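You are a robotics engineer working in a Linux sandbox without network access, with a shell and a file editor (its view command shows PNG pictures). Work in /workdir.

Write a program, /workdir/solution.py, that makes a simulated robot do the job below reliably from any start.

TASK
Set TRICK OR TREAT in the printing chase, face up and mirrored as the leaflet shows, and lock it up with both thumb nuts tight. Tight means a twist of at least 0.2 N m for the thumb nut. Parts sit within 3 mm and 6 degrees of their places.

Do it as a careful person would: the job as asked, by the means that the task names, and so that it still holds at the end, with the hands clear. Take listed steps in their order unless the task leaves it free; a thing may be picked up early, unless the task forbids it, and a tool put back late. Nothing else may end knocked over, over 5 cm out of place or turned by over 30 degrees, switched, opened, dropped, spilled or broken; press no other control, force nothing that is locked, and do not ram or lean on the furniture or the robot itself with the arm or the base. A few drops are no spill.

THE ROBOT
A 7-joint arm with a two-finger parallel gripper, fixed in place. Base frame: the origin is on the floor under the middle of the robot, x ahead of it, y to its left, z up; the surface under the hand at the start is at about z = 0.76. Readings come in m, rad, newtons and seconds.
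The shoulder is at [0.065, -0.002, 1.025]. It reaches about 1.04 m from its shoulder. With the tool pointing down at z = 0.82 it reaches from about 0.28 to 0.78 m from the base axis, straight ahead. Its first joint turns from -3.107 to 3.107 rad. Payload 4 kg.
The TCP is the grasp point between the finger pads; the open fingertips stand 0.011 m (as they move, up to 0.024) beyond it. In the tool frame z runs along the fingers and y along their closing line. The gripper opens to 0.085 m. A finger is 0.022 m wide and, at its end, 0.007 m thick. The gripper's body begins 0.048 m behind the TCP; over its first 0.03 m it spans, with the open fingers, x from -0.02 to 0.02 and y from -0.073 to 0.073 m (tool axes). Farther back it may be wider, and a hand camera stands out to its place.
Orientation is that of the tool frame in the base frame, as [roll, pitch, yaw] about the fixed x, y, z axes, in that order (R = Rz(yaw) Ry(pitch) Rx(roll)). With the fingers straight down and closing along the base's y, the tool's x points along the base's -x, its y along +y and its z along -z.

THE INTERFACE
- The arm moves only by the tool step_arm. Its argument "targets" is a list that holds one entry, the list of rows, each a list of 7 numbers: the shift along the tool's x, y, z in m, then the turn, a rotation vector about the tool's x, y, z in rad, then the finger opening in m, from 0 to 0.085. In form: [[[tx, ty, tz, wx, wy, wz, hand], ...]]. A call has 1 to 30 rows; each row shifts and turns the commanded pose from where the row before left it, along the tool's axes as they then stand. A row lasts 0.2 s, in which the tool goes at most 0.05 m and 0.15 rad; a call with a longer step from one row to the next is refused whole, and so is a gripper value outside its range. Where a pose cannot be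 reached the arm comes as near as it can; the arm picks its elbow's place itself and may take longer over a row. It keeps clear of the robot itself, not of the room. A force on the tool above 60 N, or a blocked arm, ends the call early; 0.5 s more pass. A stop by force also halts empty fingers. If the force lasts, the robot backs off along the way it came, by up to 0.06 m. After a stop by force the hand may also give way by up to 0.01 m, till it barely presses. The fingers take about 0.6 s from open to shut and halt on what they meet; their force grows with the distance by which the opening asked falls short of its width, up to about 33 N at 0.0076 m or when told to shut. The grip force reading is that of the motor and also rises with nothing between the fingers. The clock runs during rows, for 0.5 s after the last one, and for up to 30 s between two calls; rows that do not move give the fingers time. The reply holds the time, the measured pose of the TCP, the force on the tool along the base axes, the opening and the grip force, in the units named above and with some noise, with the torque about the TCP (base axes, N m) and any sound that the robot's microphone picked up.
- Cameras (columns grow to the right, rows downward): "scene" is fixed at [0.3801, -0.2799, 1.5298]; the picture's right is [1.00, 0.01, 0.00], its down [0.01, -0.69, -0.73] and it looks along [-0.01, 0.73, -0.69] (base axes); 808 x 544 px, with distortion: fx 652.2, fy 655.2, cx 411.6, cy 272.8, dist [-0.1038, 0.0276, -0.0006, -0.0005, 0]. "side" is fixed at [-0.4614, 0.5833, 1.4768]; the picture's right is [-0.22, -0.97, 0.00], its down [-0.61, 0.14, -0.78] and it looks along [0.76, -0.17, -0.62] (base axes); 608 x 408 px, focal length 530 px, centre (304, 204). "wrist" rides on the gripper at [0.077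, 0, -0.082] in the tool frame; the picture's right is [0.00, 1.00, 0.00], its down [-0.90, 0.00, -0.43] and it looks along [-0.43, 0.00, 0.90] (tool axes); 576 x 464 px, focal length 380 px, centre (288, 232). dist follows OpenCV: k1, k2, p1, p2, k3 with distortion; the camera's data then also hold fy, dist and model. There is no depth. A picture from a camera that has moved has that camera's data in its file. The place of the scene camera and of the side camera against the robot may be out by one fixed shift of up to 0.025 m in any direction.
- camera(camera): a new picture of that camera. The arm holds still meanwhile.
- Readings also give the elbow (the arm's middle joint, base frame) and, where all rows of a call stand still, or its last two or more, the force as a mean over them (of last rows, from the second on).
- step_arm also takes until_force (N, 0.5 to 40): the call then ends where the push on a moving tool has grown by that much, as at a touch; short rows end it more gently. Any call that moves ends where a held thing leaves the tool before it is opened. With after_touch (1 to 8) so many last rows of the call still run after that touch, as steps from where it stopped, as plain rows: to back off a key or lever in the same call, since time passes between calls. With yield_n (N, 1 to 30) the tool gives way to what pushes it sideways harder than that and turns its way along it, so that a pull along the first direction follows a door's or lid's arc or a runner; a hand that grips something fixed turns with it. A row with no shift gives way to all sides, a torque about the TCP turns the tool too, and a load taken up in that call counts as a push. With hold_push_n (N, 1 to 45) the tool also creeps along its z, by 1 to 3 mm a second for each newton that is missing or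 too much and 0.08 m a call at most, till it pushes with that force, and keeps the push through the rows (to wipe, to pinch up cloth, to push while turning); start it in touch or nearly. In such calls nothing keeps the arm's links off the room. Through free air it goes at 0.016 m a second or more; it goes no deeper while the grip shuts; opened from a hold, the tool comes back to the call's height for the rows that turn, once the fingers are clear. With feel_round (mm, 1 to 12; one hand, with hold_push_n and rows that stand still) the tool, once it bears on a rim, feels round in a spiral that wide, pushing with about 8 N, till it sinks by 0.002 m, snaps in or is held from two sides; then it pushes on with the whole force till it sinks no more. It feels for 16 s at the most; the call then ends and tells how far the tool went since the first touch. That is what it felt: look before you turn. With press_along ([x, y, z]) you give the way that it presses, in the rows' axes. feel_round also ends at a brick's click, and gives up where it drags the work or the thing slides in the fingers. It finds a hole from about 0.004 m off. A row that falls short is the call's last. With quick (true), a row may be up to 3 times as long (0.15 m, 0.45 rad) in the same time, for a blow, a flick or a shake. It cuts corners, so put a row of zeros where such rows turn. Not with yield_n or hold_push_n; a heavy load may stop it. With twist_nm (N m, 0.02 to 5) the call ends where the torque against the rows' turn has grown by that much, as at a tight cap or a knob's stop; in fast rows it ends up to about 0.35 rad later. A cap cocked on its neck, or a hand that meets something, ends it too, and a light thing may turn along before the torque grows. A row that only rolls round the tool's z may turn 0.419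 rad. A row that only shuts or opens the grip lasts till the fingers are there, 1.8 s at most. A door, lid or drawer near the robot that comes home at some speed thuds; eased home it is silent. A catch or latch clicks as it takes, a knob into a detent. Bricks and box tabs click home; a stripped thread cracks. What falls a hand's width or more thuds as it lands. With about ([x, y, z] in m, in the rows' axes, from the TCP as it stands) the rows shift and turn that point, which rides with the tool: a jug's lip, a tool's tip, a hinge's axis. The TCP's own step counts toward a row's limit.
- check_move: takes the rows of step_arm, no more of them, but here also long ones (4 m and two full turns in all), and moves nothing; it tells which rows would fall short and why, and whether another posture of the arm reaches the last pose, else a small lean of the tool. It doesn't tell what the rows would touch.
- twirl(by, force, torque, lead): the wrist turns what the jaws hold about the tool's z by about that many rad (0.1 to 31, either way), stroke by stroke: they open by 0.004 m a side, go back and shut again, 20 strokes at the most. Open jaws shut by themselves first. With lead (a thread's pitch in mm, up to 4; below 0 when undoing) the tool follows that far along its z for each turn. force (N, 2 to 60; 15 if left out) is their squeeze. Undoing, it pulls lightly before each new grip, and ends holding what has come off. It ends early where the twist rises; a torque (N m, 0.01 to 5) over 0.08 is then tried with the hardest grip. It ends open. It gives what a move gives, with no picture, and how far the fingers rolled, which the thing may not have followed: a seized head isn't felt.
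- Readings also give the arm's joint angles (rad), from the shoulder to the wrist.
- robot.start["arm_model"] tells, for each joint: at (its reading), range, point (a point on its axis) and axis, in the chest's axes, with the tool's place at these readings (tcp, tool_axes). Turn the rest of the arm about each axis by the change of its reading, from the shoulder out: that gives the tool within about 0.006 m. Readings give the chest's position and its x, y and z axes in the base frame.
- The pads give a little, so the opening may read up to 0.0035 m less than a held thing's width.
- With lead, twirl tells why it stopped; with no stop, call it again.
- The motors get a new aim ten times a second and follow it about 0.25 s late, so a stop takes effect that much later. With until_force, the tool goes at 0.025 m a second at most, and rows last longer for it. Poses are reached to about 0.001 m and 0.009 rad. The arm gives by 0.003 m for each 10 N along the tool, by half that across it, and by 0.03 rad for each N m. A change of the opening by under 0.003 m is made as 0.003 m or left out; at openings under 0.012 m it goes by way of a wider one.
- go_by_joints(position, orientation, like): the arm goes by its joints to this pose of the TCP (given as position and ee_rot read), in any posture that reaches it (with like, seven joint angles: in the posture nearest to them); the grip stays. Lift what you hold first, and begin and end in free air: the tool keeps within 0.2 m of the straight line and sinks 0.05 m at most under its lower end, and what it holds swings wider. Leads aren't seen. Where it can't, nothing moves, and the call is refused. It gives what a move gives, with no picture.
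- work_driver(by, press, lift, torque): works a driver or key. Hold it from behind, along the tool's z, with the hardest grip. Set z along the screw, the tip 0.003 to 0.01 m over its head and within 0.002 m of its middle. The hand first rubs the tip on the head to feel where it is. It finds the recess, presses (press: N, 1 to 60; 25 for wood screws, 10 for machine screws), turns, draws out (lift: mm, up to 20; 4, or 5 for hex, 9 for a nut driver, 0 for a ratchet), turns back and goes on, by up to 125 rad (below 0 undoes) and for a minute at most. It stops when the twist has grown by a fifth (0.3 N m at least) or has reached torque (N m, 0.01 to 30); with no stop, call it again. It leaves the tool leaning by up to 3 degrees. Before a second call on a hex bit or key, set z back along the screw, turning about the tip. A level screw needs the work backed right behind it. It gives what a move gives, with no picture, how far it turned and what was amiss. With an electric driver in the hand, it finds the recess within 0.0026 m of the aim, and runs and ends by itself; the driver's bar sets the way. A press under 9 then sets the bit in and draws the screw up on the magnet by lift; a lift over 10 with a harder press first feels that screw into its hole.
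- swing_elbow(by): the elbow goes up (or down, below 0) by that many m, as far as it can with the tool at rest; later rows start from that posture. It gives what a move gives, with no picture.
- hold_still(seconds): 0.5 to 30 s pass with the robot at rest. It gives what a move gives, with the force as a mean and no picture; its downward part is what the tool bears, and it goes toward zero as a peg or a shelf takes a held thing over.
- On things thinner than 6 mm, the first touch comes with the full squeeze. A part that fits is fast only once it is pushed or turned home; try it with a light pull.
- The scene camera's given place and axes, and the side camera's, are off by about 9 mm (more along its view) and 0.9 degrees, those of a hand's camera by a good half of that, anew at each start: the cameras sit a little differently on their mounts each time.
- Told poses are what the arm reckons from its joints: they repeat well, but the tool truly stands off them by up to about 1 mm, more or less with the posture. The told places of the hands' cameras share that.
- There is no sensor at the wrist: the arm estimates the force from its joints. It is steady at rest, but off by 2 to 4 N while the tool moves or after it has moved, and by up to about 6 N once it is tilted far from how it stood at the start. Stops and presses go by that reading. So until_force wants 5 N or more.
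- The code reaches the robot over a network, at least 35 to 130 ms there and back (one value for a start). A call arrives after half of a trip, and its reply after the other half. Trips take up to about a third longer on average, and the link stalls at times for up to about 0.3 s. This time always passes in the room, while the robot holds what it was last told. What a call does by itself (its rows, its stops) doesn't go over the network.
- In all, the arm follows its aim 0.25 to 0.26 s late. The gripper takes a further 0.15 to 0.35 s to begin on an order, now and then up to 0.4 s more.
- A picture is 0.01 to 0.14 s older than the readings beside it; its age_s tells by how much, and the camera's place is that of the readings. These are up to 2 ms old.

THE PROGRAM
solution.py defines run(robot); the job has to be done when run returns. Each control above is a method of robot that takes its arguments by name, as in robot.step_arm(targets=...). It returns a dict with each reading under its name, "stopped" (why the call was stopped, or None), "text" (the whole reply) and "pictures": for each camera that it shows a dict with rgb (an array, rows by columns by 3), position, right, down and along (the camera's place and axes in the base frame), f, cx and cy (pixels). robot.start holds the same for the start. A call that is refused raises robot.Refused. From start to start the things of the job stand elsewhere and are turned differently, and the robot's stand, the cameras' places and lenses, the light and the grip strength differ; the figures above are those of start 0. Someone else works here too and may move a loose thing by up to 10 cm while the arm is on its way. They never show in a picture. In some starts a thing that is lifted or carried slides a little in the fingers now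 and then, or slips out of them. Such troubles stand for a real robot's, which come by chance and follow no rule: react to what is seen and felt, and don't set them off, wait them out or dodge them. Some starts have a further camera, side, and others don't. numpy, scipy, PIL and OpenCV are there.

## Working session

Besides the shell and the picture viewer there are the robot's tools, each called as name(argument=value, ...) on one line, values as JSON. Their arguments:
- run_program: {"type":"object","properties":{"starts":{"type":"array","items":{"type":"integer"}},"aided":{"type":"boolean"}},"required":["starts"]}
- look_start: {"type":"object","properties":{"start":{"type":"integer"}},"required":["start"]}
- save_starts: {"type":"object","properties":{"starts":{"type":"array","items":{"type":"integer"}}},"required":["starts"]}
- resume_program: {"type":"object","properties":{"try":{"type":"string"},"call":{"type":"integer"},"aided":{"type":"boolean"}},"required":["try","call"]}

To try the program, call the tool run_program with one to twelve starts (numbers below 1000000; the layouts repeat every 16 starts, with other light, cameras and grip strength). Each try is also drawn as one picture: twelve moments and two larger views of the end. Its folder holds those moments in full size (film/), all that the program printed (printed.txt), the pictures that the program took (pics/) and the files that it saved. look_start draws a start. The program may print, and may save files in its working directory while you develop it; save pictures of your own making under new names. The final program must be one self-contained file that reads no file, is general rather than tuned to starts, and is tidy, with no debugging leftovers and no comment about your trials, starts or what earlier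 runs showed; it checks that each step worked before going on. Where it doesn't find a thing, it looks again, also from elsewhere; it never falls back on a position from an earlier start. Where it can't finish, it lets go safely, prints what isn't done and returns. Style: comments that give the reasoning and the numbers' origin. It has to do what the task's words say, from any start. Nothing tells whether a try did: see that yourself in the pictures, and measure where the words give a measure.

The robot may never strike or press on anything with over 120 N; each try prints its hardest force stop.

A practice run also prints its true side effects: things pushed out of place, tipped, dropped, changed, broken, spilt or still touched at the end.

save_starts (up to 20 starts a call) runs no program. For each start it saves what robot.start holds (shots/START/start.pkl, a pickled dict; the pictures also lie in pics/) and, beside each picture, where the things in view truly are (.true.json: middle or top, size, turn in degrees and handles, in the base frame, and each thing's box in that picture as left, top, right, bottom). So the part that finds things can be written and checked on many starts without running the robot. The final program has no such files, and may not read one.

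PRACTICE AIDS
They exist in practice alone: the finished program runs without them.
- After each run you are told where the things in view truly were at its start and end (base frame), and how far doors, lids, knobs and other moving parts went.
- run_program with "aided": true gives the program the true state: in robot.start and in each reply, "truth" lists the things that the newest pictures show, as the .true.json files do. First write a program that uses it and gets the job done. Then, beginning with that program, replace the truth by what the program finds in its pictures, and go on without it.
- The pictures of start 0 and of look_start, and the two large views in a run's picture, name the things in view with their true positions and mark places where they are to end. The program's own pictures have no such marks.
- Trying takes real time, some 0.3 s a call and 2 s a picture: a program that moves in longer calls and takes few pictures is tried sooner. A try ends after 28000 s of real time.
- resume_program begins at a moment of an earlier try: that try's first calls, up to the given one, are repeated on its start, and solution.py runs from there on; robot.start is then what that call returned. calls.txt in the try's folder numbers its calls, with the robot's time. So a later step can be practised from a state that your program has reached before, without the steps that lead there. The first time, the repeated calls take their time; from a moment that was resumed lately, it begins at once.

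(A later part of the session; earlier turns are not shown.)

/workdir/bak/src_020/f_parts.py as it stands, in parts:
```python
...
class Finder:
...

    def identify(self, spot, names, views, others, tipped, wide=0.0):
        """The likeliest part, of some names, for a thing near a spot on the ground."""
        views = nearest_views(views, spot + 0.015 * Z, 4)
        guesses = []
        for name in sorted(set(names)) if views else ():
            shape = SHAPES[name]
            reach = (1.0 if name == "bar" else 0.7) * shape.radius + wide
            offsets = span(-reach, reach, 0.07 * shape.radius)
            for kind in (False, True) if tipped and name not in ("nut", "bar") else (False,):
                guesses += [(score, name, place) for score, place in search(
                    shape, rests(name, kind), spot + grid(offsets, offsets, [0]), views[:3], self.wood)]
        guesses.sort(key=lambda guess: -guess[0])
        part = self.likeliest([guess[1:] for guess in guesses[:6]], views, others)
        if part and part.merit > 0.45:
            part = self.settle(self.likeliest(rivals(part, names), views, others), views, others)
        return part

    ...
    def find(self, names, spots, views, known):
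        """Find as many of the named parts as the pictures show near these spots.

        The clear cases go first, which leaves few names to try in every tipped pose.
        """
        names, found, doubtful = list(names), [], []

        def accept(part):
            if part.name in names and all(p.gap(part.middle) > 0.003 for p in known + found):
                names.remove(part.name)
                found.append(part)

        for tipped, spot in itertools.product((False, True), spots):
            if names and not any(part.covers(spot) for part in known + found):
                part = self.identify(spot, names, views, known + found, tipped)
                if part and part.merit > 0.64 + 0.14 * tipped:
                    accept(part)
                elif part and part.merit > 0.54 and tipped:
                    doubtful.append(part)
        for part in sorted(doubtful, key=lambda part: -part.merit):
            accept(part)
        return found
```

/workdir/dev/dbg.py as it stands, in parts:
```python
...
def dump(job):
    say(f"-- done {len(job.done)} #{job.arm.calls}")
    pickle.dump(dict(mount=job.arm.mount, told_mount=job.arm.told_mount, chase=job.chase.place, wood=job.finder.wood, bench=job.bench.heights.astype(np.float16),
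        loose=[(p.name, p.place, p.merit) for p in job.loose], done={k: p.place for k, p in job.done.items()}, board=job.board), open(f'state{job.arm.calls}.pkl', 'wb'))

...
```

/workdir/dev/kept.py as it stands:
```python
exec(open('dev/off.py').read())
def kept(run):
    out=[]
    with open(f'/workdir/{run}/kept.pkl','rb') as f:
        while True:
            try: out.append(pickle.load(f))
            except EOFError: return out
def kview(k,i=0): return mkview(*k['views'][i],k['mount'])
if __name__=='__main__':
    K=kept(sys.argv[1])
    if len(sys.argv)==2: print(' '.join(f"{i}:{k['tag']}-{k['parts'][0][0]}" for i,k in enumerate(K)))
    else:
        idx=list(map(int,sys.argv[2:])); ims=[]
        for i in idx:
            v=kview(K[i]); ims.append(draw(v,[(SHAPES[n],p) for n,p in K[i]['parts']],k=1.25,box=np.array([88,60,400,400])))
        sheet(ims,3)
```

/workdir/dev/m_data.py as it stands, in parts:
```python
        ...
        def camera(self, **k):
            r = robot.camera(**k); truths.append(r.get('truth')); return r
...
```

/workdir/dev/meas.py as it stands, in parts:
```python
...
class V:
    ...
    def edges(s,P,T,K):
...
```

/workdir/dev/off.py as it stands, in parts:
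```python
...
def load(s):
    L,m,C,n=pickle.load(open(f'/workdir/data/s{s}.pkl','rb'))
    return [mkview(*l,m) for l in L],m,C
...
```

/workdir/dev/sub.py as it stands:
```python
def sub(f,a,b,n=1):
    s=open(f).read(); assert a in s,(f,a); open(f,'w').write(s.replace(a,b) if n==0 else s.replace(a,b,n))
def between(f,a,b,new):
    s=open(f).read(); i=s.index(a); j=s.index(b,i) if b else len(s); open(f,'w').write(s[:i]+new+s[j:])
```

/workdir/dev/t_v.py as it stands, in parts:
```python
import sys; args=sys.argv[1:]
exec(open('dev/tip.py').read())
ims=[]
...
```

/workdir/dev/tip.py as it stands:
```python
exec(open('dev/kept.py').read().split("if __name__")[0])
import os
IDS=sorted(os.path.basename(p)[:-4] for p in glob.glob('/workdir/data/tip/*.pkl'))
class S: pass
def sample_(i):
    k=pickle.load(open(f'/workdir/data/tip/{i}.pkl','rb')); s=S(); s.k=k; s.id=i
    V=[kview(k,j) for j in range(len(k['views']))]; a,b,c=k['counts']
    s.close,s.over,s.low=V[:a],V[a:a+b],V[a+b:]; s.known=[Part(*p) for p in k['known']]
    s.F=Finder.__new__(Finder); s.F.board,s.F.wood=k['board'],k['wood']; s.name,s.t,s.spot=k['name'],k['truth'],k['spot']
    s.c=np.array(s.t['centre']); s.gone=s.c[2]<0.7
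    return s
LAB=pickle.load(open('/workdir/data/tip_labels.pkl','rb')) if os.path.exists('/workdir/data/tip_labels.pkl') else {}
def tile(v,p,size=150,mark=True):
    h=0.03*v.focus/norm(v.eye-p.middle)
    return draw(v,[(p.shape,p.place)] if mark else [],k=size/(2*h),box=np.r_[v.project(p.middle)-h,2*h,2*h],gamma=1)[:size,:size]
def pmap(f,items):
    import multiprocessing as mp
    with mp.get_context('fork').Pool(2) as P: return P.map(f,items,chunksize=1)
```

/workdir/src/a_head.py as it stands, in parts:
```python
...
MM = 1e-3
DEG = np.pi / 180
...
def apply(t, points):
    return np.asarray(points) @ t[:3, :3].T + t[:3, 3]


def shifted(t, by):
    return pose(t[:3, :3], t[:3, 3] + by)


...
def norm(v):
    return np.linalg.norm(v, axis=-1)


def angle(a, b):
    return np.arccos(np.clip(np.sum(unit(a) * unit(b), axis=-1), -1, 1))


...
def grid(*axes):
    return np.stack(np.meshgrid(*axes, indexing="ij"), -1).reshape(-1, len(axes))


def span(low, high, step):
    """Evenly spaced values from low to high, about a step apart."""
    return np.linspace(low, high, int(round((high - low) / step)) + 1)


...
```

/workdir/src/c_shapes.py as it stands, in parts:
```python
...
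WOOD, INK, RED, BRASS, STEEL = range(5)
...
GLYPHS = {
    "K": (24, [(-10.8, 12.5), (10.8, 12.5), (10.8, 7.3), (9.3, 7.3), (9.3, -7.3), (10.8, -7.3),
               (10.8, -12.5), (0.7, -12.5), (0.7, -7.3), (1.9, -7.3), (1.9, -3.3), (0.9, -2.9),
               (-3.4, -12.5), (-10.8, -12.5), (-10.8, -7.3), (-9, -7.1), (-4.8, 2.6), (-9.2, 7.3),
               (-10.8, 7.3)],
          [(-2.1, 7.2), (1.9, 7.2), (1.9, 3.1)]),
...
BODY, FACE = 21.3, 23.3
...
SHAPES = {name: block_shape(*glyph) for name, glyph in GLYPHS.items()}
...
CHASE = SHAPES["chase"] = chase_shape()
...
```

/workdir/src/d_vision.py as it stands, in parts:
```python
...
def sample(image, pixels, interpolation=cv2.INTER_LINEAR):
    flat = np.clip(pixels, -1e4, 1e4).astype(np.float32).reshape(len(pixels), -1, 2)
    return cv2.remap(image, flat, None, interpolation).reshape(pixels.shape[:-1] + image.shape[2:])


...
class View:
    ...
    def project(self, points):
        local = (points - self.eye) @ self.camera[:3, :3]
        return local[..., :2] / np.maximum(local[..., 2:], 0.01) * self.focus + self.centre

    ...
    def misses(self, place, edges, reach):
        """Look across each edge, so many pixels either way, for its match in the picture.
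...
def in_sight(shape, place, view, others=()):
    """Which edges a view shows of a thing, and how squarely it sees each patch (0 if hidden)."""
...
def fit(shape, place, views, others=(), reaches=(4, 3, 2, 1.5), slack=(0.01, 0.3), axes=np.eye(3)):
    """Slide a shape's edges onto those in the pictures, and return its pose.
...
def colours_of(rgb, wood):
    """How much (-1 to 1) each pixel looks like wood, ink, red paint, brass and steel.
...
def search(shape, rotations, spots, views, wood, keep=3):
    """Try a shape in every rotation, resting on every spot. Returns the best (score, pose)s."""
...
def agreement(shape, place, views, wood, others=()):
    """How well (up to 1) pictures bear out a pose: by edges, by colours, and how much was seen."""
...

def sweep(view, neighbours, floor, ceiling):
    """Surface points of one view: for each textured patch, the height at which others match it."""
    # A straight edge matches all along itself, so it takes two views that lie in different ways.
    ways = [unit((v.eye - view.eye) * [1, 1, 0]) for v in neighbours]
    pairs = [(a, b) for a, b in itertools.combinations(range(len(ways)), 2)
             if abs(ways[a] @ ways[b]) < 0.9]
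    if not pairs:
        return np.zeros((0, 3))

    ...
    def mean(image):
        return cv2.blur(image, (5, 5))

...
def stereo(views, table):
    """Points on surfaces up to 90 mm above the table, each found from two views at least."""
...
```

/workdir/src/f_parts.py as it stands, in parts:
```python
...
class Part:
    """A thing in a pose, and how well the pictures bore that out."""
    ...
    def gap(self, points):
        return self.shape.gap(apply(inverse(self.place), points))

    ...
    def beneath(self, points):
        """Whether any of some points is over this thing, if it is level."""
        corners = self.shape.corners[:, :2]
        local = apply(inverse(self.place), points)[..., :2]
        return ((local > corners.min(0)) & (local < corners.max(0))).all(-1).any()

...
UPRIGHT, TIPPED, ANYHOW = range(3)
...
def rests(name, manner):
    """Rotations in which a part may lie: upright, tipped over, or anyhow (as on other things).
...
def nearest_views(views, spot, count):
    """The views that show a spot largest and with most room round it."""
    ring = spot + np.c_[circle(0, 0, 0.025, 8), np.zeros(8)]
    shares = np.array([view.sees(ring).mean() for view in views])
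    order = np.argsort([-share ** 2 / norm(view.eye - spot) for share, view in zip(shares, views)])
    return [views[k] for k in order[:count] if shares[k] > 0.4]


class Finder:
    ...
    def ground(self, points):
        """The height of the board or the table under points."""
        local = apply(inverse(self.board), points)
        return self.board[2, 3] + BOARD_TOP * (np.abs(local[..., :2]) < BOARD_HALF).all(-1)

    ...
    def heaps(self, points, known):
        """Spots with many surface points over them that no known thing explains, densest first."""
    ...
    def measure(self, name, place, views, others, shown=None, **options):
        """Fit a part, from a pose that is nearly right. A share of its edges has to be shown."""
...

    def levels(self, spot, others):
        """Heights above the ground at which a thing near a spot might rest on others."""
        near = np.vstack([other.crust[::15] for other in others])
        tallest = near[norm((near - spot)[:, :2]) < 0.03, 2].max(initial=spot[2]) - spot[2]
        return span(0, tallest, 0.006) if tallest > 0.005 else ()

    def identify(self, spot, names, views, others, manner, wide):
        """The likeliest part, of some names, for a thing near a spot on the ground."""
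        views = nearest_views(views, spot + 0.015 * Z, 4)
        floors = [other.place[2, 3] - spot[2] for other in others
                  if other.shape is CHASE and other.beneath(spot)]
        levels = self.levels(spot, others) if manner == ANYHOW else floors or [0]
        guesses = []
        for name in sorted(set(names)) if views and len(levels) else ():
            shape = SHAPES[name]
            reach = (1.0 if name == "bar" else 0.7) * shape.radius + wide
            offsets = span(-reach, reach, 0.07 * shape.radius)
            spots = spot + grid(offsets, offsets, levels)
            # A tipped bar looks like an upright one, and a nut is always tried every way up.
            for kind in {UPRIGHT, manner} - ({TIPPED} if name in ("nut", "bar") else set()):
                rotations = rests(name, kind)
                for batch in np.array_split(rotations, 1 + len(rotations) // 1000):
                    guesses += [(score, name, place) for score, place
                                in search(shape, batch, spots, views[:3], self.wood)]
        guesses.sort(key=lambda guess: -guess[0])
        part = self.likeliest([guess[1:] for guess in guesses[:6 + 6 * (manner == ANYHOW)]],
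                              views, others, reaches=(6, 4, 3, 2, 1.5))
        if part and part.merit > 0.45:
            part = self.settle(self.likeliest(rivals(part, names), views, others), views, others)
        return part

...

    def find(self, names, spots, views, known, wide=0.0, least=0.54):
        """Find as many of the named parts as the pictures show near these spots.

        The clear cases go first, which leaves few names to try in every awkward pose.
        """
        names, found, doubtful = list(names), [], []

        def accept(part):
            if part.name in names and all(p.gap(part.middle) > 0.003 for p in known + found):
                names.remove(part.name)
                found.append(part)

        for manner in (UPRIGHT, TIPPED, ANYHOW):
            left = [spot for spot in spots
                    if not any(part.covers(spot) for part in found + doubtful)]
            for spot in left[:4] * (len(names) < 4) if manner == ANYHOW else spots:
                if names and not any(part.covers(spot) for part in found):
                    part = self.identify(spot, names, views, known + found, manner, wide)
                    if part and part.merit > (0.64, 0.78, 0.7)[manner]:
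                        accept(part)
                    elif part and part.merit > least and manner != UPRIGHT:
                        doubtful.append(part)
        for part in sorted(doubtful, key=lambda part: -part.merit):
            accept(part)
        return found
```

View /workdir/view/a.png

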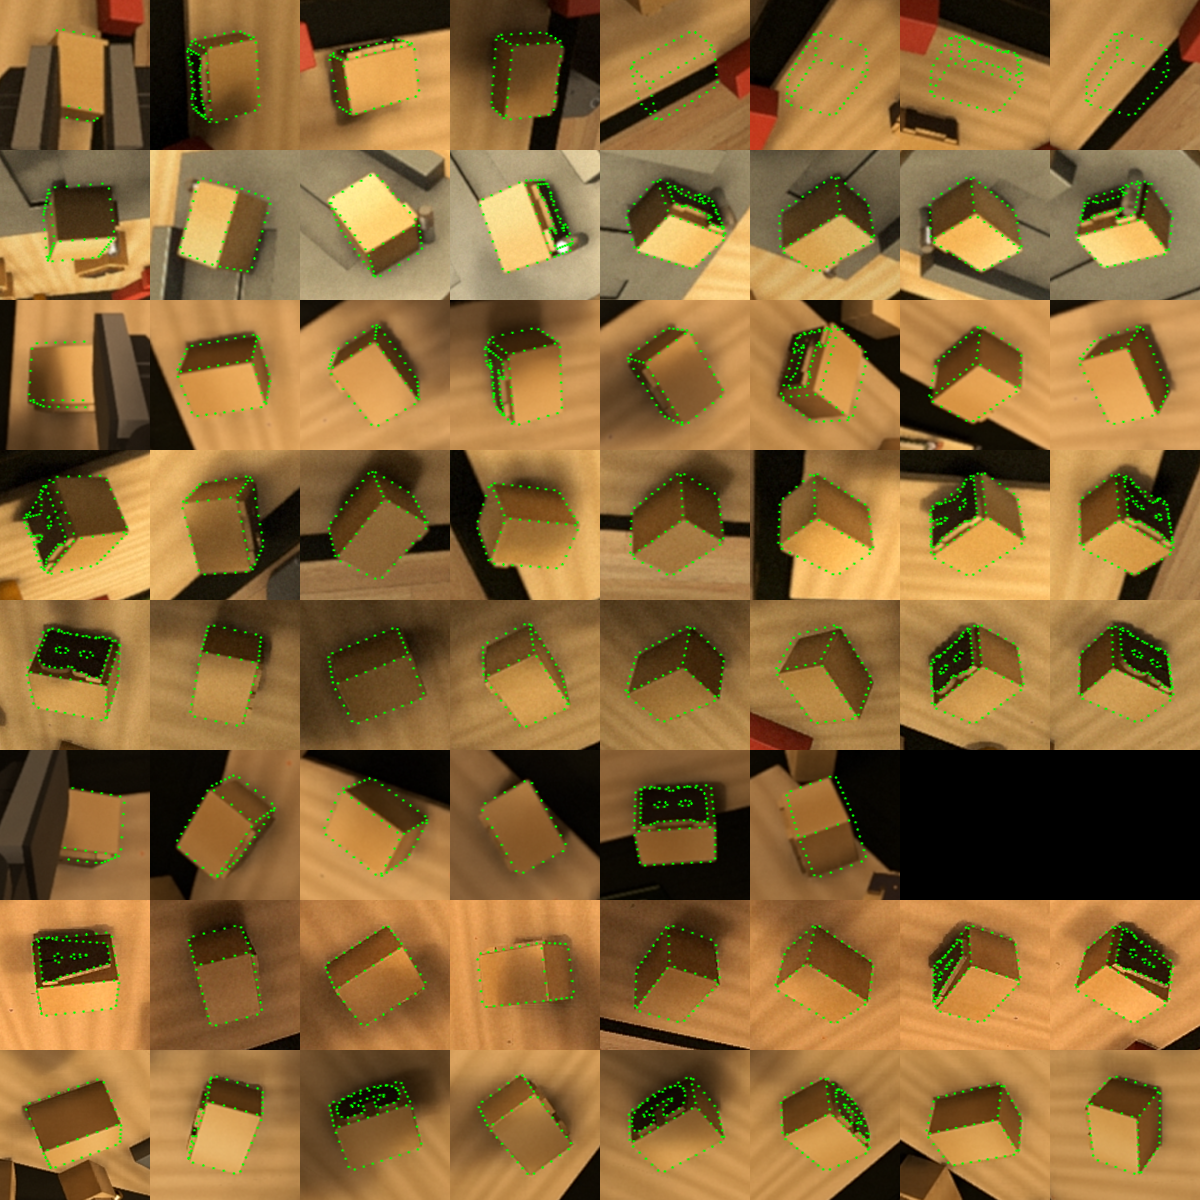

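```bash
cd /workdir && export OMP_NUM_THREADS=1 OPENCV_FOR_THREADS_NUM=1; cat >> dev/tip.py <<'E'
def right(place,lab,name,tol=15):
    return angle(place[:3,2],lab[:3,2])<tol*DEG and abs(place[:3,0]@lab[:3,0])>np.cos(tol*DEG) and norm(apply(place,SHAPES[name].middle)-apply(lab,SHAPES[name].middle))<.003
def raw(p,V,wood,known):
    hid=[(o.shape,o.place) for o in known]; E=[];P=[]
    for n,v in enumerate(V):
        e,f=in_sight(p.shape,p.place,v,hid)
        if e.sum()<5 or f.sum()<1: continue
        ed=p.shape.edges[e]; fair=max(0.9,0.5*MM*v.focus/norm(v.eye-p.place[:3,3]))
        _,miss,_,w=v.misses(p.place,ed,3 if fair>1.2 else 2)
        E.append(np.c_[np.full(len(ed),n),ed[:,12],miss/fair,w])
        pa=p.shape.patches[f>0]; rgb=sample(v.rgb,v.project(apply(p.place,pa[:,:3]))[None]); c=colours_of(rgb,wood)[0]
        P.append(np.c_[np.full(len(pa),n),pa[:,6],f[f>0],c[np.arange(len(pa)),pa[:,6].astype(int)],pa[:,5],(pa[:,3:6]@p.place[:3,:3].T)[:,2],np.log((rgb[0]+6.)/(wood+6))])
    return (np.vstack(E),np.vstack(P)) if E else (np.zeros((0,4)),np.zeros((0,9)))
E
cat > dev/t_cand.py <<'E'
exec(open('dev/tip.py').read())
def cand(a):
    i,which=a; s=sample_(i); rng=np.random.default_rng(1)
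    V={'close':s.close,'low':s.low}[which]; sh=SHAPES[s.name]
    spot=s.c+np.r_[rng.normal(0,.004,2),0]; spot[2]=s.F.ground(spot)
    V=nearest_views(V,spot+.015*Z,4)
    if len(V)<2: return a,None
    floors=[o.place[2,3]-spot[2] for o in s.known if o.shape is CHASE and o.beneath(spot)] or [0]
    off=span(-.7*sh.radius,.7*sh.radius,.07*sh.radius); G=[]; t=time.time()
    for kind in (UPRIGHT,TIPPED): G+=search(sh,rests(s.name,kind),spot+grid(off,off,floors),V,s.F.wood,keep=(3,12)[kind])
    t=time.time()-t; G.sort(key=lambda g:-g[0])
    out=[]
    for sc,pl in G:
        p=s.F.measure(s.name,pl,V,s.known,reaches=(6,4,3,2,1.5))
        out.append(dict(score=sc,place=p.place,merit=p.merit,ok=right(p.place,LAB[i],s.name),raw=raw(p,V,s.F.wood,s.known),lean=p.lean))
    return a,(len(V),out,t)
ids=[i for i in IDS if LAB[i] is not None]
pickle.dump(dict(pmap(cand,[(i,w) for i in ids for w in('close','low')])),open('data/tip_cand.pkl','wb'))
E
time python3 dev/t_cand.py; cat > dev/t_sc.py <<'E'
exec(open('dev/tip.py').read())
C=pickle.load(open('data/tip_cand.pkl','rb'))
def ev(c,b=.3,cb=.8,k=1):
    E,P=c['raw']; m=E[:,3]*np.exp(-E[:,2]**2); return (m-b).sum()+k*(P[:,2]*(P[:,3]-cb)).sum()
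def ev2(c,b=.3,k=1,ki=1,soft=1):
    E,P=c['raw']; m=E[:,3]**soft*np.exp(-E[:,2]**2); ink=P[:,1]==INK; face=P[:,4]>.5
    w=P[:,2]*np.where(face,.25,1)
    return (m-b).sum()+k*(w*(P[:,3]-1))[~ink].sum()+ki*(w*P[:,3])[ink].sum()
SC={'search':lambda c:c['score'],'merit':lambda c:c['merit']-.05*(c['lean']>1),'ev':ev,'ev2':ev2,'ev2k3':lambda c:ev2(c,k=3,ki=3),'ev2soft':lambda c:ev2(c,k=2,ki=2,soft=.5,b=.35),'ev2b.2':lambda c:ev2(c,b=.2,k=2,ki=2),'ev2b.4':lambda c:ev2(c,b=.4,k=2,ki=2)}
for w in('close','low'):
  for tip in (0,1):
    R={a[0]:r for a,r in C.items() if a[1]==w and r and (LAB[a[0]][2,2]<.7)==tip}
    print(w,'tipped' if tip else 'upright',len(R),'no candidate:',[(i,r[0]) for i,r in R.items() if not any(c['ok'] for c in r[1])],'time',np.mean([r[2] for r in R.values()]).round(2))
    for n,f in SC.items():
        bad=[f'{i}({r[0]})' for i,r in R.items() if any(c['ok'] for c in r[1]) and not max(r[1],key=f)['ok']]
        print('   ',n,len(bad),' '.join(bad))
E
python3 dev/t_sc.py
```

```text
close upright 65 no candidate: [] time 0.29
    search 0 
    merit 0 
    ev 1 62_6(4)
    ev2 0 
    ev2k3 0 
    ev2soft 0 
    ev2b.2 0 
    ev2b.4 0 
close tipped 43 no candidate: [] time 0.29
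    search 10 23_0(3) 23_7(4) 23_9(4) 31_6(4) 31_9(4) 46_1(4) 50_2(4) 57_5(4) 61_5(4) 62_3(4)
    merit 8 23_7(4) 31_1(4) 31_6(4) 46_1(4) 50_2(4) 60_8(4) 61_5(4) 62_0(4)
    ev 4 31_6(4) 46_1(4) 60_8(4) 62_0(4)
    ev2 1 62_0(4)
    ev2k3 1 62_0(4)
    ev2soft 1 62_0(4)
    ev2b.2 1 62_0(4)
    ev2b.4 1 62_0(4)
low upright 65 no candidate: [] time 0.29
    search 4 23_5(4) 50_4(4) 54_1(2) 62_10(2)
    merit 0 
    ev 0 
    ev2 0 
    ev2k3 0 
    ev2soft 0 
    ev2b.2 0 
    ev2b.4 0 
low tipped 44 no candidate: [('17_0', 4), ('23_0', 4), ('31_7', 3)] time 0.27
    search 14 17_5(4) 23_4(2) 23_9(4) 31_6(4) 46_1(4) 46_2(2) 46_6(2) 50_2(4) 57_5(4) 60_3(4) 61_5(4) 62_2(4) 62_3(4) 8_10(4)
    merit 9 23_4(2) 31_6(4) 46_1(4) 50_2(4) 57_5(4) 60_3(4) 62_2(4) 62_3(4) 8_10(4)
    ev 7 31_6(4) 46_1(4) 57_5(4) 60_3(4) 62_2(4) 62_3(4) 8_10(4)
    ev2 1 62_3(4)
    ev2k3 1 62_3(4)
    ev2soft 1 62_3(4)
    ev2b.2 1 62_3(4)
    ev2b.4 2 31_6(4) 62_3(4)
real	1m8.564s
user	2m11.850s
sys	0m3.219s
```

```bash
cd /workdir && export OMP_NUM_THREADS=1 OPENCV_FOR_THREADS_NUM=1; cat > dev/t_neg.py <<'E'
exec(open('dev/tip.py').read())
def best(s,name,spot,V,known):
    sh=SHAPES[name]; V=nearest_views(V,spot+.015*Z,4)
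    if len(V)<2: return None
    off=span(-.7*sh.radius,.7*sh.radius,.07*sh.radius); G=[]
    for kind in (UPRIGHT,TIPPED): G+=search(sh,rests(name,kind),spot+grid(off,off,[0]),V,s.F.wood,keep=(3,9)[kind])
    out=[]
    for sc,pl in G:
        p=s.F.measure(name,pl,V,known,reaches=(6,4,3,2,1.5))
        out.append(dict(score=sc,place=p.place,merit=p.merit,ok=False,raw=raw(p,V,s.F.wood,known),lean=p.lean))
    return len(V),out,0
def neg(i):
    s=sample_(i); rng=np.random.default_rng(abs(hash(i))%1000); res={}
    for w,V in (('close',s.close),('low',s.low)):
        for _ in range(50):
            a=rng.uniform(0,6.28); spot=(s.spot if s.gone else s.c)+rng.uniform(0 if s.gone else .055,.09)*np.array([np.cos(a),np.sin(a),0]); spot[2]=s.F.ground(spot)
            if all(norm((spot-c)[:2])>.05 for c in s.k['gone']) and all(p.gap(spot+.01*Z)>.02 for p in s.known): break
        else: continue
        if V: res[i,w]=best(s,s.name,spot,V,s.known)
    return res
R={}
for r in pmap(neg,IDS): R.update(r)
pickle.dump(R,open('data/tip_neg.pkl','wb'))
E
time python3 dev/t_neg.py; cat > dev/t_sc2.py <<'E'
exec(open('dev/t_sc.py').read().split("SC=")[0])
N=pickle.load(open('data/tip_neg.pkl','rb'))
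f=lambda c:ev2(c,k=2,ki=2)
def edges(c): E,P=c['raw']; return (E[:,3]*np.exp(-E[:,2]**2)).mean() if len(E) else 0
def box(c): E,P=c['raw']; E=E[E[:,1]!=2]; return (E[:,3]*np.exp(-E[:,2]**2)).mean() if len(E) else 0
def nv(c): return max(1,len(set(c['raw'][0][:,0])))
Q={'merit':lambda c:c['merit'],'edges':edges,'box':box,'ev/v':lambda c:f(c)/nv(c),'ev':f}
for w in('close','low'):
    pos=[(a[0],max(r[1],key=f)) for a,r in C.items() if a[1]==w and r and LAB[a[0]][2,2]<.7]; pos=[p for p in pos if p[1]['ok']]
    neg=[(a[0],max(r[1],key=f)) for a,r in N.items() if a[1]==w and r]
    print(w,len(pos),len(neg))
    for n,q in Q.items():
        print('  ',n,'true low',[(i,round(float(v),2)) for v,i in sorted((q(c),i) for i,c in pos)[:5]],'med',round(np.median([q(c) for i,c in pos]),2),'| false high',[(i,round(float(v),2)) for v,i in sorted((q(c),i) for i,c in neg)[::-1][:5]])
E
python3 dev/t_sc2.py
```

```text
close 42 122
   merit true low [('31_6', 0.53), ('31_7', 0.56), ('60_8', 0.58), ('31_1', 0.61), ('46_1', 0.62)] med 0.69 | false high [('62_3', 0.66), ('54_9', 0.58), ('62_2', 0.56), ('8_3', 0.56), ('62_1', 0.55)]
   edges true low [('31_7', 0.35), ('31_6', 0.45), ('62_1', 0.46), ('62_3', 0.47), ('62_2', 0.48)] med 0.63 | false high [('62_3', 0.45), ('57_0', 0.41), ('31_5', 0.4), ('60_8', 0.37), ('46_10', 0.36)]
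   box true low [('31_7', 0.35), ('62_1', 0.46), ('31_6', 0.48), ('62_2', 0.48), ('62_3', 0.49)] med 0.63 | false high [('31_5', 0.5), ('62_3', 0.45), ('57_0', 0.41), ('60_8', 0.37), ('46_10', 0.36)]
   ev/v true low [('31_7', -2.01), ('31_6', 3.8), ('62_2', 6.66), ('62_1', 7.87), ('62_3', 8.47)] med 17.44 | false high [('31_5', 14.9), ('62_3', 5.41), ('54_9', -0.26), ('62_2', -1.2), ('62_1', -1.6)]
   ev true low [('31_7', -8.03), ('31_6', 15.2), ('62_2', 26.66), ('62_1', 31.47), ('62_3', 33.88)] med 69.77 | false high [('31_5', 59.58), ('62_3', 16.23), ('54_9', -0.79), ('62_2', -3.59), ('8_3', -4.96)]
low 40 109
   merit true low [('31_6', 0.47), ('62_2', 0.51), ('60_3', 0.54), ('8_10', 0.56), ('31_1', 0.6)] med 0.72 | false high [('50_0', 0.63), ('62_3', 0.62), ('60_8', 0.58), ('60_1', 0.52), ('62_10', 0.51)]
   edges true low [('62_2', 0.47), ('8_10', 0.49), ('60_3', 0.52), ('31_0', 0.53), ('31_6', 0.54)] med 0.62 | false high [('46_6', 0.47), ('50_0', 0.44), ('62_10', 0.42), ('62_3', 0.39), ('46_7', 0.38)]
   box true low [('62_2', 0.47), ('8_10', 0.48), ('60_3', 0.49), ('62_0', 0.53), ('31_0', 0.54)] med 0.63 | false high [('46_6', 0.47), ('50_0', 0.44), ('62_10', 0.42), ('62_3', 0.39), ('46_2', 0.37)]
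   ev/v true low [('31_6', 1.48), ('62_2', 5.07), ('58_5', 13.49), ('62_1', 15.18), ('17_9', 15.32)] med 22.08 | false high [('50_0', 3.99), ('62_3', 3.71), ('60_8', -0.19), ('60_1', -4.31), ('46_4', -4.52)]
   ev true low [('31_6', 5.93), ('62_2', 20.28), ('46_10', 44.35), ('62_1', 45.55), ('57_7', 45.72)] med 76.35 | false high [('50_0', 15.96), ('62_3', 14.85), ('60_8', -0.56), ('46_10', -16.27), ('60_1', -17.26)]
real	1m3.785s
user	2m1.236s
sys	0m4.385s
```

```bash
cd /workdir && export OMP_NUM_THREADS=1 OPENCV_FOR_THREADS_NUM=1; cat dev/sub.py; grep -n "agreement(" src/*.py | cut -c1-150; cat > dev/t_rank.py <<'E'
exec(open('dev/t_sc.py').read().split("SC=")[0])
for w in('close','low'):
    print(w,sorted(next(k for k,c in enumerate(r[1]) if c['ok']) for a,r in C.items() if a[1]==w and r and LAB[a[0]][2,2]<.7 and any(c['ok'] for c in r[1])))
    f=lambda c:ev2(c,k=2,ki=2)
    print('  margins',sorted(round((max(f(c) for c in r[1] if c['ok'])-max([f(c) for c in r[1] if not c['ok']]+[-99]))/r[0]) for a,r in C.items() if a[1]==w and r and LAB[a[0]][2,2]<.7 and any(c['ok'] for c in r[1])))
E
python3 dev/t_rank.py; cat dev/t_id.py dev/t_st.py; ls data/*.pkl | tr '\n' ' '
```

```text
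def sub(f,a,b,n=1):
    s=open(f).read(); assert a in s,(f,a); open(f,'w').write(s.replace(a,b) if n==0 else s.replace(a,b,n))
def between(f,a,b,new):
    s=open(f).read(); i=s.index(a); j=s.index(b,i) if b else len(s); open(f,'w').write(s[:i]+new+s[j:])
src/d_vision.py:274:def agreement(shape, place, views, wood, others=()):
src/f_parts.py:116:            if agreement(shape, place, views, self.wood)[0] > 0.52:
src/f_parts.py:139:        edges, colours, seen = agreement(shape, place, views, self.wood, hiding)
src/f_parts.py:161:            agreement(fitted.shape, fitted.place, [view], self.wood)[1] for view in views))
src/h_job.py:370:            merits = [agreement(whole, place, views, self.finder.wood, others)[0]
close [0, 0, 0, 0, 0, 0, 0, 0, 0, 0, 0, 0, 0, 0, 0, 0, 0, 0, 0, 0, 0, 0, 0, 0, 0, 0, 0, 0, 0, 0, 0, 0, 0, 2, 2, 2, 2, 2, 2, 2, 2, 2, 2]
  margins [-1, 0, 2, 3, 3, 3, 3, 4, 4, 4, 5, 5, 5, 6, 6, 6, 7, 8, 9, 9, 9, 9, 9, 10, 10, 11, 12, 13, 13, 14, 15, 16, 17, 17, 17, 18, 19, 20, 22, 24, 25, 26, 39]
low [0, 0, 0, 0, 0, 0, 0, 0, 0, 0, 0, 0, 0, 0, 0, 0, 0, 0, 0, 0, 0, 0, 0, 0, 0, 0, 0, 2, 2, 2, 2, 2, 2, 2, 2, 2, 2, 2, 2, 2, 2]
  margins [-3, 3, 5, 6, 7, 7, 9, 10, 10, 10, 10, 10, 10, 12, 12, 12, 13, 13, 13, 13, 13, 13, 14, 15, 15, 16, 16, 16, 18, 19, 20, 21, 24, 24, 25, 25, 27, 27, 29, 37, 42]
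exec(open('dev/off.py').read())
ALL=ORDER+['lock','nut','nut']
if __name__=='__main__':
  for s in map(int,sys.argv[1:]):
    V,m,C=load(s); board=C@inverse(CHASE_ON_BOARD); F=Finder(board,V)
    P=np.load(f'data/p{s}.npy'); L=apply(inverse(board),P)
    P=P[(abs(L[:,0])<.5)&(L[:,1]<.2)&(L[:,1]>-.15)]
    T=truth(s); t0=time.time()
    parts=F.find(ALL,F.heaps(P,[Part('chase',C)]),V,[Part('chase',C)])
    pickle.dump([(p.name,p.place,p.merit) for p in parts],open(f'data/f{s}.pkl','wb'))
    miss=list(ALL); out=[]
    for p in parts:
        miss.remove(p.name)
        if p.name in('nut','lock'): out.append(f'{p.name}:{p.merit:.2f}/{p.lean/DEG:.0f}'); continue
        n,tr=min(T,key=lambda x:norm(np.array(x[1]['centre'])-p.middle)); d=norm(tr['centre']-p.middle)
        yaw=Rotation.from_matrix(p.place[:3,:3]).as_euler('xyz',True)[2]; per=180 if n in('I','O','bar') else 360
        dy=(yaw-tr['yaw']+per/2)%per-per/2
        if n!=p.name or d>.004 or abs(dy)>4 or abs(p.lean/DEG-tr['tilt'])>3 or p.merit<.7: out.append(f'[{p.name}({n}) {p.merit:.2f} d{d*1e3:.1f} yaw{dy:.0f} lean{p.lean/DEG:.0f}({tr["tilt"]})]')
    print(s,'%.0fs'%(time.time()-t0),'missing',miss,*out,flush=True)
exec(open('dev/off.py').read())
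import os
ims=[]
for s in map(int,sys.argv[1:]):
    V,m,C=load(s); t=time.time(); board=C@inverse(CHASE_ON_BOARD)
    if not os.path.exists(f'data/p{s}.npy'):
        P=stereo(V,board[2,3]); print(s,len(P),round(time.time()-t,1),C[:3,3]); np.save(f'data/p{s}.npy',P)
    P=np.load(f'data/p{s}.npy')
    L=apply(inverse(board),P); L=L[np.argsort(L[:,2])]; im=np.zeros((330,840,3),np.uint8)
    u=(L[:,0]*700+420).astype(int); v=(220-L[:,1]*700).astype(int); ok=(u>=0)&(u<840)&(v>=0)&(v<330)&(L[:,2]>.011)
    col=cv2.applyColorMap((255*np.clip(L[:,2]/.09,0,1)).astype(np.uint8)[None],cv2.COLORMAP_JET)[0]
    im[v[ok],u[ok]]=col[ok]; ims.append(im)
sheet(ims[:6],2)
data/031_start17_close.pkl data/031_start23_close.pkl data/031_start62_close.pkl data/031_start8_close.pkl data/c0.pkl data/c1.pkl data/c10.pkl data/c11.pkl data/c12.pkl data/c13.pkl data/c14.pkl data/c15.pkl data/c2.pkl data/c3.pkl data/c4.pkl data/c5.pkl data/c6.pkl data/c7.pkl data/c8.pkl data/c9.pkl data/col.pkl data/f0.pkl data/f1.pkl data/f10.pkl data/f11.pkl data/f12.pkl data/f13.pkl data/f16.pkl data/f17.pkl data/f18.pkl data/f19.pkl data/f2.pkl data/f20.pkl data/f21.pkl data/f22.pkl data/f23.pkl data/f24.pkl data/f25.pkl data/f26.pkl data/f28.pkl data/f29.pkl data/f3.pkl data/f30.pkl data/f4.pkl data/f5.pkl data/f6.pkl data/f7.pkl data/f8.pkl data/f9.pkl data/s0.pkl data/s1.pkl data/s10.pkl data/s11.pkl data/s12.pkl data/s13.pkl data/s14.pkl data/s15.pkl data/s16.pkl data/s17.pkl data/s18.pkl data/s19.pkl data/s2.pkl data/s20.pkl data/s21.pkl data/s22.pkl data/s23.pkl data/s24.pkl data/s25.pkl data/s26.pkl data/s28.pkl data/s29.pkl data/s3.pkl data/s30.pkl data/s4.pkl data/s5.pkl data/s6.pkl data/s7.pkl data/s8.pkl data/s9.pkl data/tip_cand.pkl data/tip_labels.pkl data/tip_neg.pkl 
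```

```bash
cd /workdir && export OMP_NUM_THREADS=1 OPENCV_FOR_THREADS_NUM=1; cat > dev/t_lr.py <<'E'
import sys; args=sys.argv[1:]
exec(open('dev/tip.py').read())
def known_of(s):
    K=list(s.known); st,n=s.id.split('_')
    for j in range(int(n)):
        k=f'{st}_{j}'
        if LAB.get(k) is not None: K.append(Part(pickle.load(open(f'data/tip/{k}.pkl','rb'))['name'],LAB[k]))
    return K
def one(i):
    s=sample_(i); K=known_of(s); out={}; F=s.F
    def res(found):
        if not found: return 'none' if not s.gone else 'ok',0
        p=found[0]; return ('false' if s.gone or norm(p.middle-s.c)>.012 else 'ok' if right(p.place,LAB[i],s.name) else 'wrong'),round(float(p.merit),2)
    t=time.time(); out['close']=res(F.find([s.name],[s.spot],s.close,K,wide=WIDE)); out['t']=time.time()-t
    if 'close' not in args:
        out['both']=res(F.find([s.name],[s.spot],s.close+s.low,K,wide=WIDE))
        f=f'data/tip/pts_{i}.npy'
        if not os.path.exists(f): np.save(f,stereo(s.over,F.board[2,3]))
        H=F.heaps(np.load(f),K); t=time.time()
        out['over']=res(F.find([s.name],H,s.over,K)); out['t2']=time.time()-t
    return i,'gone' if s.gone else 'tip' if LAB[i][2,2]<.7 else 'up',out
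WIDE=0.025
R=pmap(one,IDS)
for w in('close','both','over'):
  if w in R[0][2]:
    for kind in('up','tip','gone'):
        r=[(i,o[w]) for i,k,o in R if k==kind]
        print(w,kind,len(r),[(i,*x) for i,x in r if x[0]!='ok'],'lowest ok',sorted(x[1] for i,x in r if x[0]=='ok')[:4])
print('time',np.mean([o['t'] for *_,o in R]),max(o['t'] for *_,o in R),max(o.get('t2',0) for *_,o in R))
E
sed -i "s#glob.glob('/workdir/data/tip/\*.pkl')#glob.glob('/workdir/data/tip/[0-9]*.pkl')#" dev/tip.py
python3 - <<'E'
exec(open('dev/sub.py').read())
between('src/d_vision.py','def agreement(','def sweep(','''def agreement(shape, place, views, wood, others=()):
    """How well pictures bear out a pose: by edges and by colours (each up to 1), how much was
    seen, and the support, which sums up what speaks for the pose and against it in a view.
    """
    total, count = np.zeros(3), np.zeros(3)
    for view in views:
        edges, facing = in_sight(shape, place, view, others)
        if edges.sum() < 5 or facing.sum() < 1:
            continue
        edges, patches, facing = shape.edges[edges], shape.patches[facing > 0], facing[facing > 0]
        # The shapes are true to about 0.5 mm, which from close by is more than a pixel.
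        fair = max(0.9, 0.5 * MM * view.focus / norm(view.eye - place[:3, 3]))
        _, miss, _, weight = view.misses(place, edges, 3 if fair > 1.2 else 2)
        matches, kinds = weight * np.exp(-(miss / fair) ** 2), patches[:, 6].astype(int)
        colours = colours_of(sample(view.rgb, view.project(apply(place, patches[None, :, :3]))),
                             wood)[0, np.arange(len(kinds)), kinds]
        # By chance an edge matches to 0.3. Wood proves nothing, as the board is wooden too. The
        # patches on a block's face lie closer together than the others, so each counts for less.
        support = np.sum(matches - 0.3) \\
            + (colours - (kinds == WOOD)) @ (facing * np.where(patches[:, 5] > 0, 0.5, 2))
        total += matches.sum(), colours @ facing, support
        count += len(edges), facing.sum(), 1
    edges, colours, support = total / np.maximum(count, 1)
    return edges, colours, count[0] / len(shape.edges), support


''')
f='src/f_parts.py'
between(f,'        edges, colours, seen = agreement','    def levels(','''        edges, colours, seen, support = agreement(shape, place, views, self.wood, hiding)
        merit = 0.6 * edges + 0.4 * colours
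        # On averages, a tipped block would do best by hiding its face, or as a patch of bare board.
        # Its support is over 5 if the pose is true, and about nought or less if it isn't.
        if name in GLYPHS and angle(place[:3, 2], Z) > 1:
            merit = 0.5 + support / 100
        corners = apply(place, shape.corners)
        sunk = max([(self.ground(corners) - corners[:, 2]).max()]
                   + [-other.gap(corners).min() for other in others])
        return Part(name, place, merit * min(1, seen / (shown or min(0.25, 0.1 * len(views))))
                    - np.clip(50 * (sunk - 0.0045), 0, 0.5))

    def likeliest(self, guesses, views, others, **options):
        return max((self.measure(name, place, views, others, **options) for name, place in guesses),
                   key=lambda part: part.merit, default=None)

''')
sub(f,"views = nearest_views(views, spot + 0.015 * Z, 4)","views = nearest_views(views, spot + 0.015 * Z, 4 if manner == UPRIGHT else 8)")
sub(f,"in search(shape, batch, spots, views[:3], self.wood)]","in search(shape, batch, spots, views[:4], self.wood, 3 + 3 * (kind != UPRIGHT))]")
sub(f,"guesses[:6 + 6 * (manner == ANYHOW)]","guesses[:6 + 6 * (manner != UPRIGHT)]")
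sub(f,"wide=0.0, least=0.54):","wide=0.0):")
sub(f,"part.merit > least and","part.merit > 0.54 and")
E
time python3 dev/t_lr.py
```

```text
Still running in the background as job /tmp/bash_jobs.1000/5725b0bf28ae (pid 8525).
```

```bash
cd /workdir; top -bn1 | head -12; ls data/tip/pts_* | wc -l; cat /tmp/bash_jobs.1000/5725b0bf28ae/std*
```

```text
top - 09:15:18 up  9:13,  0 users,  load average: 2.04, 2.03, 2.21
Tasks: 86 total, 3 running, 83 sleep, 0 d-sleep, 0 stopped, 0 zombie
%Cpu(s): 95.5 us,  4.5 sy,  0.0 ni,  0.0 id,  0.0 wa,  0.0 hi,  0.0 si,  0.0 st 
MiB Mem :   3984.7 total,   2747.2 free,    614.4 used,    878.7 buff/cache     
MiB Swap:      0.0 total,      0.0 free,      0.0 used.   3370.3 avail Mem 

  PID USER      PR  NI    VIRT    RES    SHR S  %CPU  %MEM     TIME+ COMMAND
 8531 agent     20   0  484800 156340  23072 R  92.7   3.8  19:30.75 python3.13
 8532 agent     20   0  525332 196976  23160 R  92.7   4.8  19:29.72 python3.13
    1 root      10 -10   66572  14136   9996 S   0.0   0.3   2:50.60 process_a+
    2 root      20   0       0      0      0 S   0.0   0.0   0:00.01 kthreadd
    3 root      20   0       0      0      0 S   0.0   0.0   0:00.00 pool_work+
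115
```

```bash
sleep 100; cat /tmp/bash_jobs.1000/5725b0bf28ae/std*
```

```text
real	20m57.455s
user	40m4.447s
sys	1m9.048s
close up 65 [('62_6', 'none', 0), ('62_7', 'none', 0)] lowest ok [0.6, 0.6, 0.62, 0.63]
close tip 44 [('23_4', 'none', 0), ('23_7', 'none', 0), ('31_6', 'none', 0), ('31_7', 'none', 0), ('46_6', 'none', 0), ('62_0', 'wrong', 0.58), ('62_1', 'wrong', 0.57)] lowest ok [0.57, 0.57, 0.63, 0.63]
close gone 14 [] lowest ok [0, 0, 0, 0]
both up 65 [('62_6', 'none', 0)] lowest ok [0.55, 0.56, 0.57, 0.6]
both tip 44 [('17_0', 'none', 0), ('17_9', 'none', 0), ('23_4', 'none', 0), ('23_7', 'none', 0), ('31_1', 'none', 0), ('31_6', 'none', 0), ('31_7', 'none', 0), ('46_6', 'none', 0), ('57_7', 'wrong', 0.56), ('62_2', 'none', 0), ('62_3', 'none', 0)] lowest ok [0.58, 0.62, 0.65, 0.65]
both gone 14 [] lowest ok [0, 0, 0, 0]
over up 65 [] lowest ok [0.62, 0.68, 0.69, 0.72]
over tip 44 [('23_2', 'wrong', 0.72), ('23_4', 'false', 0.56), ('31_0', 'false', 0.65), ('46_1', 'wrong', 0.7), ('62_0', 'wrong', 0.63)] lowest ok [0.62, 0.63, 0.64, 0.64]
over gone 14 [('17_1', 'false', 0.56), ('50_8', 'false', 0.55), ('50_9', 'false', 0.62), ('57_2', 'false', 0.55), ('57_6', 'false', 0.56), ('58_0', 'false', 0.58), ('58_1', 'false', 0.57), ('58_3', 'false', 0.54), ('61_1', 'false', 0.56), ('61_3', 'false', 0.58), ('61_9', 'false', 0.58), ('62_9', 'false', 0.55), ('8_2', 'false', 0.6)] lowest ok [0]
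time 1.8268381231199435 19.416515588760376 51.58157682418823
```

```bash
cd /workdir && export OMP_NUM_THREADS=1 OPENCV_FOR_THREADS_NUM=1; cat > dev/t_d1.py <<'E'
import sys; args=sys.argv[1:]
exec(open('dev/t_lr.py').read().split("def one")[0])
for i in args:
    s=sample_(i); K=known_of(s); F=s.F; p=Part(s.name,LAB[i]); hid=[(o.shape,o.place) for o in K]
    print(i,s.name,'off',round(norm((s.c-s.spot)[:2])*1e3),'lean',round(p.lean/DEG))
    for w,V in(('close',s.close),('low',s.low),('over',nearest_views(s.over,s.c,8))):
        print('   ',w,[(round(a[0],2),round(a[1],2),round(a[3])) for a in (list(map(float,agreement(p.shape,p.place,[v],F.wood,hid))) for v in V)])
    for m in(UPRIGHT,TIPPED):
      for w,V in(('close',s.close),('both',s.close+s.low)):
        q=F.identify(s.spot,[s.name],V,K,m,.025); print('   ',m,w,q and (round(q.merit,2),round(q.lean/DEG),round(norm(q.middle-p.middle)*1e3),right(q.place,p.place,s.name)),end='')
    print()
E
python3 dev/t_d1.py 17_9 31_1 62_2 62_3 57_7 62_6 62_7 62_1
```

```text
17_9 E off 39 lean 89
    close [(0.62, 0.99, 16), (0.64, 0.99, 17), (0.81, 1.0, 20), (0.49, 0.41, 15)]
    low [(0.79, 0.97, 18), (0.65, 0.79, 7), (0.77, 0.97, 18)]
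    over [(0.7, 1.0, 17), (0.67, 1.0, 16), (0.73, 0.98, 21), (0.72, 1.0, 21), (0.69, 1.0, 16), (0.59, 1.0, 12)]
    0 close (np.float64(0.21), 2, 37, np.False_)    0 both (np.float64(0.18), 15, 17, np.False_)    1 close (np.float64(0.67), 90, 0, np.True_)    1 both (np.float64(0.49), 90, 4, np.False_)
31_1 K off 31 lean 90
    close [(0.37, 0.42, 5), (0.69, 1.0, 22), (0.61, 0.96, 16), (0.65, 0.98, 19)]
    low [(0.56, 0.99, 14), (0.52, 1.0, 13), (0.52, 0.67, 33), (0.52, 0.57, 28)]
    over [(0.52, 1.0, 10), (0.6, 1.0, 13), (0.62, 1.0, 19), (0.71, 1.0, 18), (0.54, 1.0, 6)]
    0 close (np.float64(0.21), 15, 67, np.False_)    0 both (np.float64(0.07), 14, 8, np.False_)    1 close (np.float64(0.66), 92, 1, np.True_)    1 both (np.float64(0.4), 100, 3, np.False_)
62_2 T off 9 lean 98
    close [(0.44, 1.0, 7), (0.03, 0.74, -20), (0.71, 1.0, 18), (0.69, 0.96, 20)]
    low [(0.58, 0.95, 14), (0.3, 0.29, -14), (0.04, 0.8, -14), (0.71, 1.0, 18)]
    over [(0.63, 1.0, 14), (0.42, 1.0, 3), (0.72, 0.97, 17), (0.36, 1.0, 3), (0.56, 0.95, 13), (0.23, 0.92, -6), (0.46, 0.95, 6)]
    0 close (np.float64(0.22), 8, 0, np.False_)    0 both (np.float64(0.23), 7, 1, np.False_)    1 close (np.float64(0.57), 98, 0, np.True_)    1 both (np.float64(0.52), 97, 1, np.True_)
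62_3 T off 10 lean 88
    close [(0.16, 1.0, -4), (0.46, 1.0, 9), (0.5, 1.0, 11), (0.52, 0.45, 15)]
    low [(0.64, 1.0, 18), (0.2, 0.33, -23), (0.24, 1.0, -3), (0.43, 0.97, 6)]
    over [(0.51, 1.0, 11), (0.36, 1.0, 3), (0.66, 1.0, 19), (0.4, 1.0, 6), (0.35, 1.0, 2), (0.29, 0.42, -9), (0.2, 1.0, -4)]
    0 close (np.float64(0.25), 0, 1, np.False_)    0 both (np.float64(0.26), 2, 1, np.False_)    1 close (np.float64(0.57), 90, 1, np.True_)    1 both (np.float64(0.54), 180, 1, np.False_)
57_7 pumpkin off 36 lean 90
    close [(0.91, 1.0, 24), (0.81, 1.0, 29), (0.77, 1.0, 12), (0.81, 0.91, 26)]
    low [(0.72, 0.98, 23), (0.73, 0.88, 21)]
    over [(0.86, 1.0, 32), (0.87, 0.94, 31), (0.77, 1.0, 27), (0.66, 1.0, 16), (0.76, 1.0, 26), (0.69, 0.98, 13), (0.81, 0.81, 8)]
    0 close (np.float64(0.21), 3, 2, np.False_)    0 both (np.float64(0.16), 1, 2, np.False_)    1 close (np.float64(0.73), 90, 0, np.True_)    1 both (np.float64(0.56), 180, 2, np.False_)
62_6 R off 23 lean 1
    close [(0.22, 0.57, 5), (0.57, 0.68, 44), (0.34, 0.9, 32), (0.1, 0.34, -25)]
    low [(0.56, 0.85, 41), (0.23, 0.72, 4), (0.16, 0.57, -7), (0.61, 0.9, 48)]
    over [(0.68, 0.47, 36), (0.65, 0.5, 41), (0.41, 0.38, 11), (0.62, 0.88, 60), (0.48, 0.36, 19), (0.59, 0.89, 56), (0.55, 0.81, 34)]
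    0 close (np.float64(0.49), 0, 1, np.True_)    0 both (np.float64(0.6), 0, 1, np.True_)    1 close (np.float64(0.49), 0, 1, np.True_)    1 both (np.float64(0.52), 0, 1, np.True_)
62_7 pumpkin off 6 lean 1
    close [(0.48, 0.92, 33), (0.35, 0.9, 24), (0.34, 0.89, 21), (0.11, 0.59, -26)]
    low [(0.33, 0.9, 19), (0.28, 0.78, 4), (0.28, 0.84, 7), (0.41, 0.91, 25)]
    over [(0.7, 0.97, 66), (0.55, 0.94, 49), (0.39, 0.88, 26), (0.39, 0.89, 29), (0.38, 0.92, 29), (0.52, 0.92, 44), (0.23, 0.81, 5)]
    0 close (np.float64(0.53), 5, 1, np.True_)    0 both (np.float64(0.59), 0, 1, np.True_)    1 close (np.float64(0.53), 5, 1, np.True_)    1 both (np.float64(0.57), 0, 1, np.True_)
62_1 C off 38 lean 88
    close [(0.42, 0.88, 1), (0.5, 1.0, 11), (0.65, 1.0, 19), (0.27, 1.0, -2)]
    low [(0.48, 1.0, 10), (0.41, 1.0, 6), (0.71, 0.94, 20)]
    over [(0.34, 1.0, 2), (0.39, 1.0, 5), (0.4, 1.0, 5), (0.28, 1.0, -1), (0.46, 1.0, 5), (0.0, 0.0, 0)]
    0 close (np.float64(0.12), 19, 12, np.False_)    0 both (np.float64(0.15), 19, 14, np.False_)    1 close (np.float64(0.57), 90, 3, np.False_)    1 both (np.float64(0.58), 90, 0, np.True_)
```

```bash
cd /workdir && export OMP_NUM_THREADS=1 OPENCV_FOR_THREADS_NUM=1; cat > dev/t_d2.py <<'E'
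import sys; args=sys.argv[1:]
exec(open('dev/t_lr.py').read().split("def one")[0])
from collections import defaultdict
def offs(i):
    s=sample_(i); out=[]
    if s.gone: return out
    p=Part(s.name,LAB[i]); 
    # anchored on the truth
    place=shifted(p.place,s.c-apply(p.place,[0,0,FACE/2*MM]))
    for w,V in(('close',s.close),('low',s.low),('over',nearest_views(s.over,s.c,3))):
        for v in V:
            if in_sight(p.shape,place,v)[0].mean()<.12: continue
            q=fit(p.shape,place,[v],reaches=(8,6,4,3,2,1.5),slack=(.005,.005,1e-5,1e-4,1e-4,1e-4),axes=v.camera[:3,:3])
            a=agreement(p.shape,q,[v],s.F.wood)[0]
            if a>.5: out.append((i.split('_')[0],w,(q-place)[:3,3]@v.camera[:3,:3]*1e3,a,v.camera[:3,:3],norm(v.eye-s.c)))
    return out
R=sum(pmap(offs,IDS),[])
for st in sorted({r[0] for r in R},key=int):
    r=[x for x in R if x[0]==st]
    # miss = camera-frame constant + base-frame constant
    A=np.vstack([np.c_[np.eye(2),x[4][:,:2].T] for x in r]); b=np.concatenate([x[2][:2] for x in r]); c=np.linalg.lstsq(A,b,rcond=None)[0]
    print(st,len(r),'cam',c[:2].round(2),'base',c[2:].round(2),'rms',b.std().round(2),'->',(b-A@c).std().round(2),'edges',np.mean([x[3] for x in r]).round(2))
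E
python3 dev/t_d2.py
```

```text
8 108 cam [-0.15  0.21] base [ 0.27 -0.53 -1.49] rms 0.83 -> 0.49 edges 0.66
17 93 cam [0.02 0.02] base [ 0.27  0.02 -0.23] rms 0.44 -> 0.4 edges 0.68
23 98 cam [ 0.   -0.17] base [ 0.3   0.27 -0.56] rms 0.52 -> 0.37 edges 0.67
31 103 cam [0.04 0.28] base [-0.34 -0.46 -1.1 ] rms 0.74 -> 0.48 edges 0.63
46 113 cam [-0.05  0.17] base [ 0.2   0.33 -0.51] rms 0.48 -> 0.41 edges 0.79
50 88 cam [0.08 0.19] base [ 0.25  0.1  -0.66] rms 0.46 -> 0.37 edges 0.7
54 107 cam [-0.1   0.09] base [ 0.08  0.08 -0.71] rms 0.43 -> 0.37 edges 0.73
57 86 cam [0.09 0.25] base [-0.12 -0.56 -0.69] rms 0.59 -> 0.38 edges 0.72
58 86 cam [-0.15  0.18] base [-0.37  0.22 -0.81] rms 0.54 -> 0.43 edges 0.7
60 87 cam [0.1  0.28] base [-0.12 -0.9  -0.96] rms 0.85 -> 0.5 edges 0.71
61 76 cam [0.17 0.36] base [ 0.09  0.16 -0.98] rms 0.53 -> 0.42 edges 0.65
62 98 cam [0.1  0.66] base [-1.18  0.33 -0.4 ] rms 1.16 -> 0.83 edges 0.64
```

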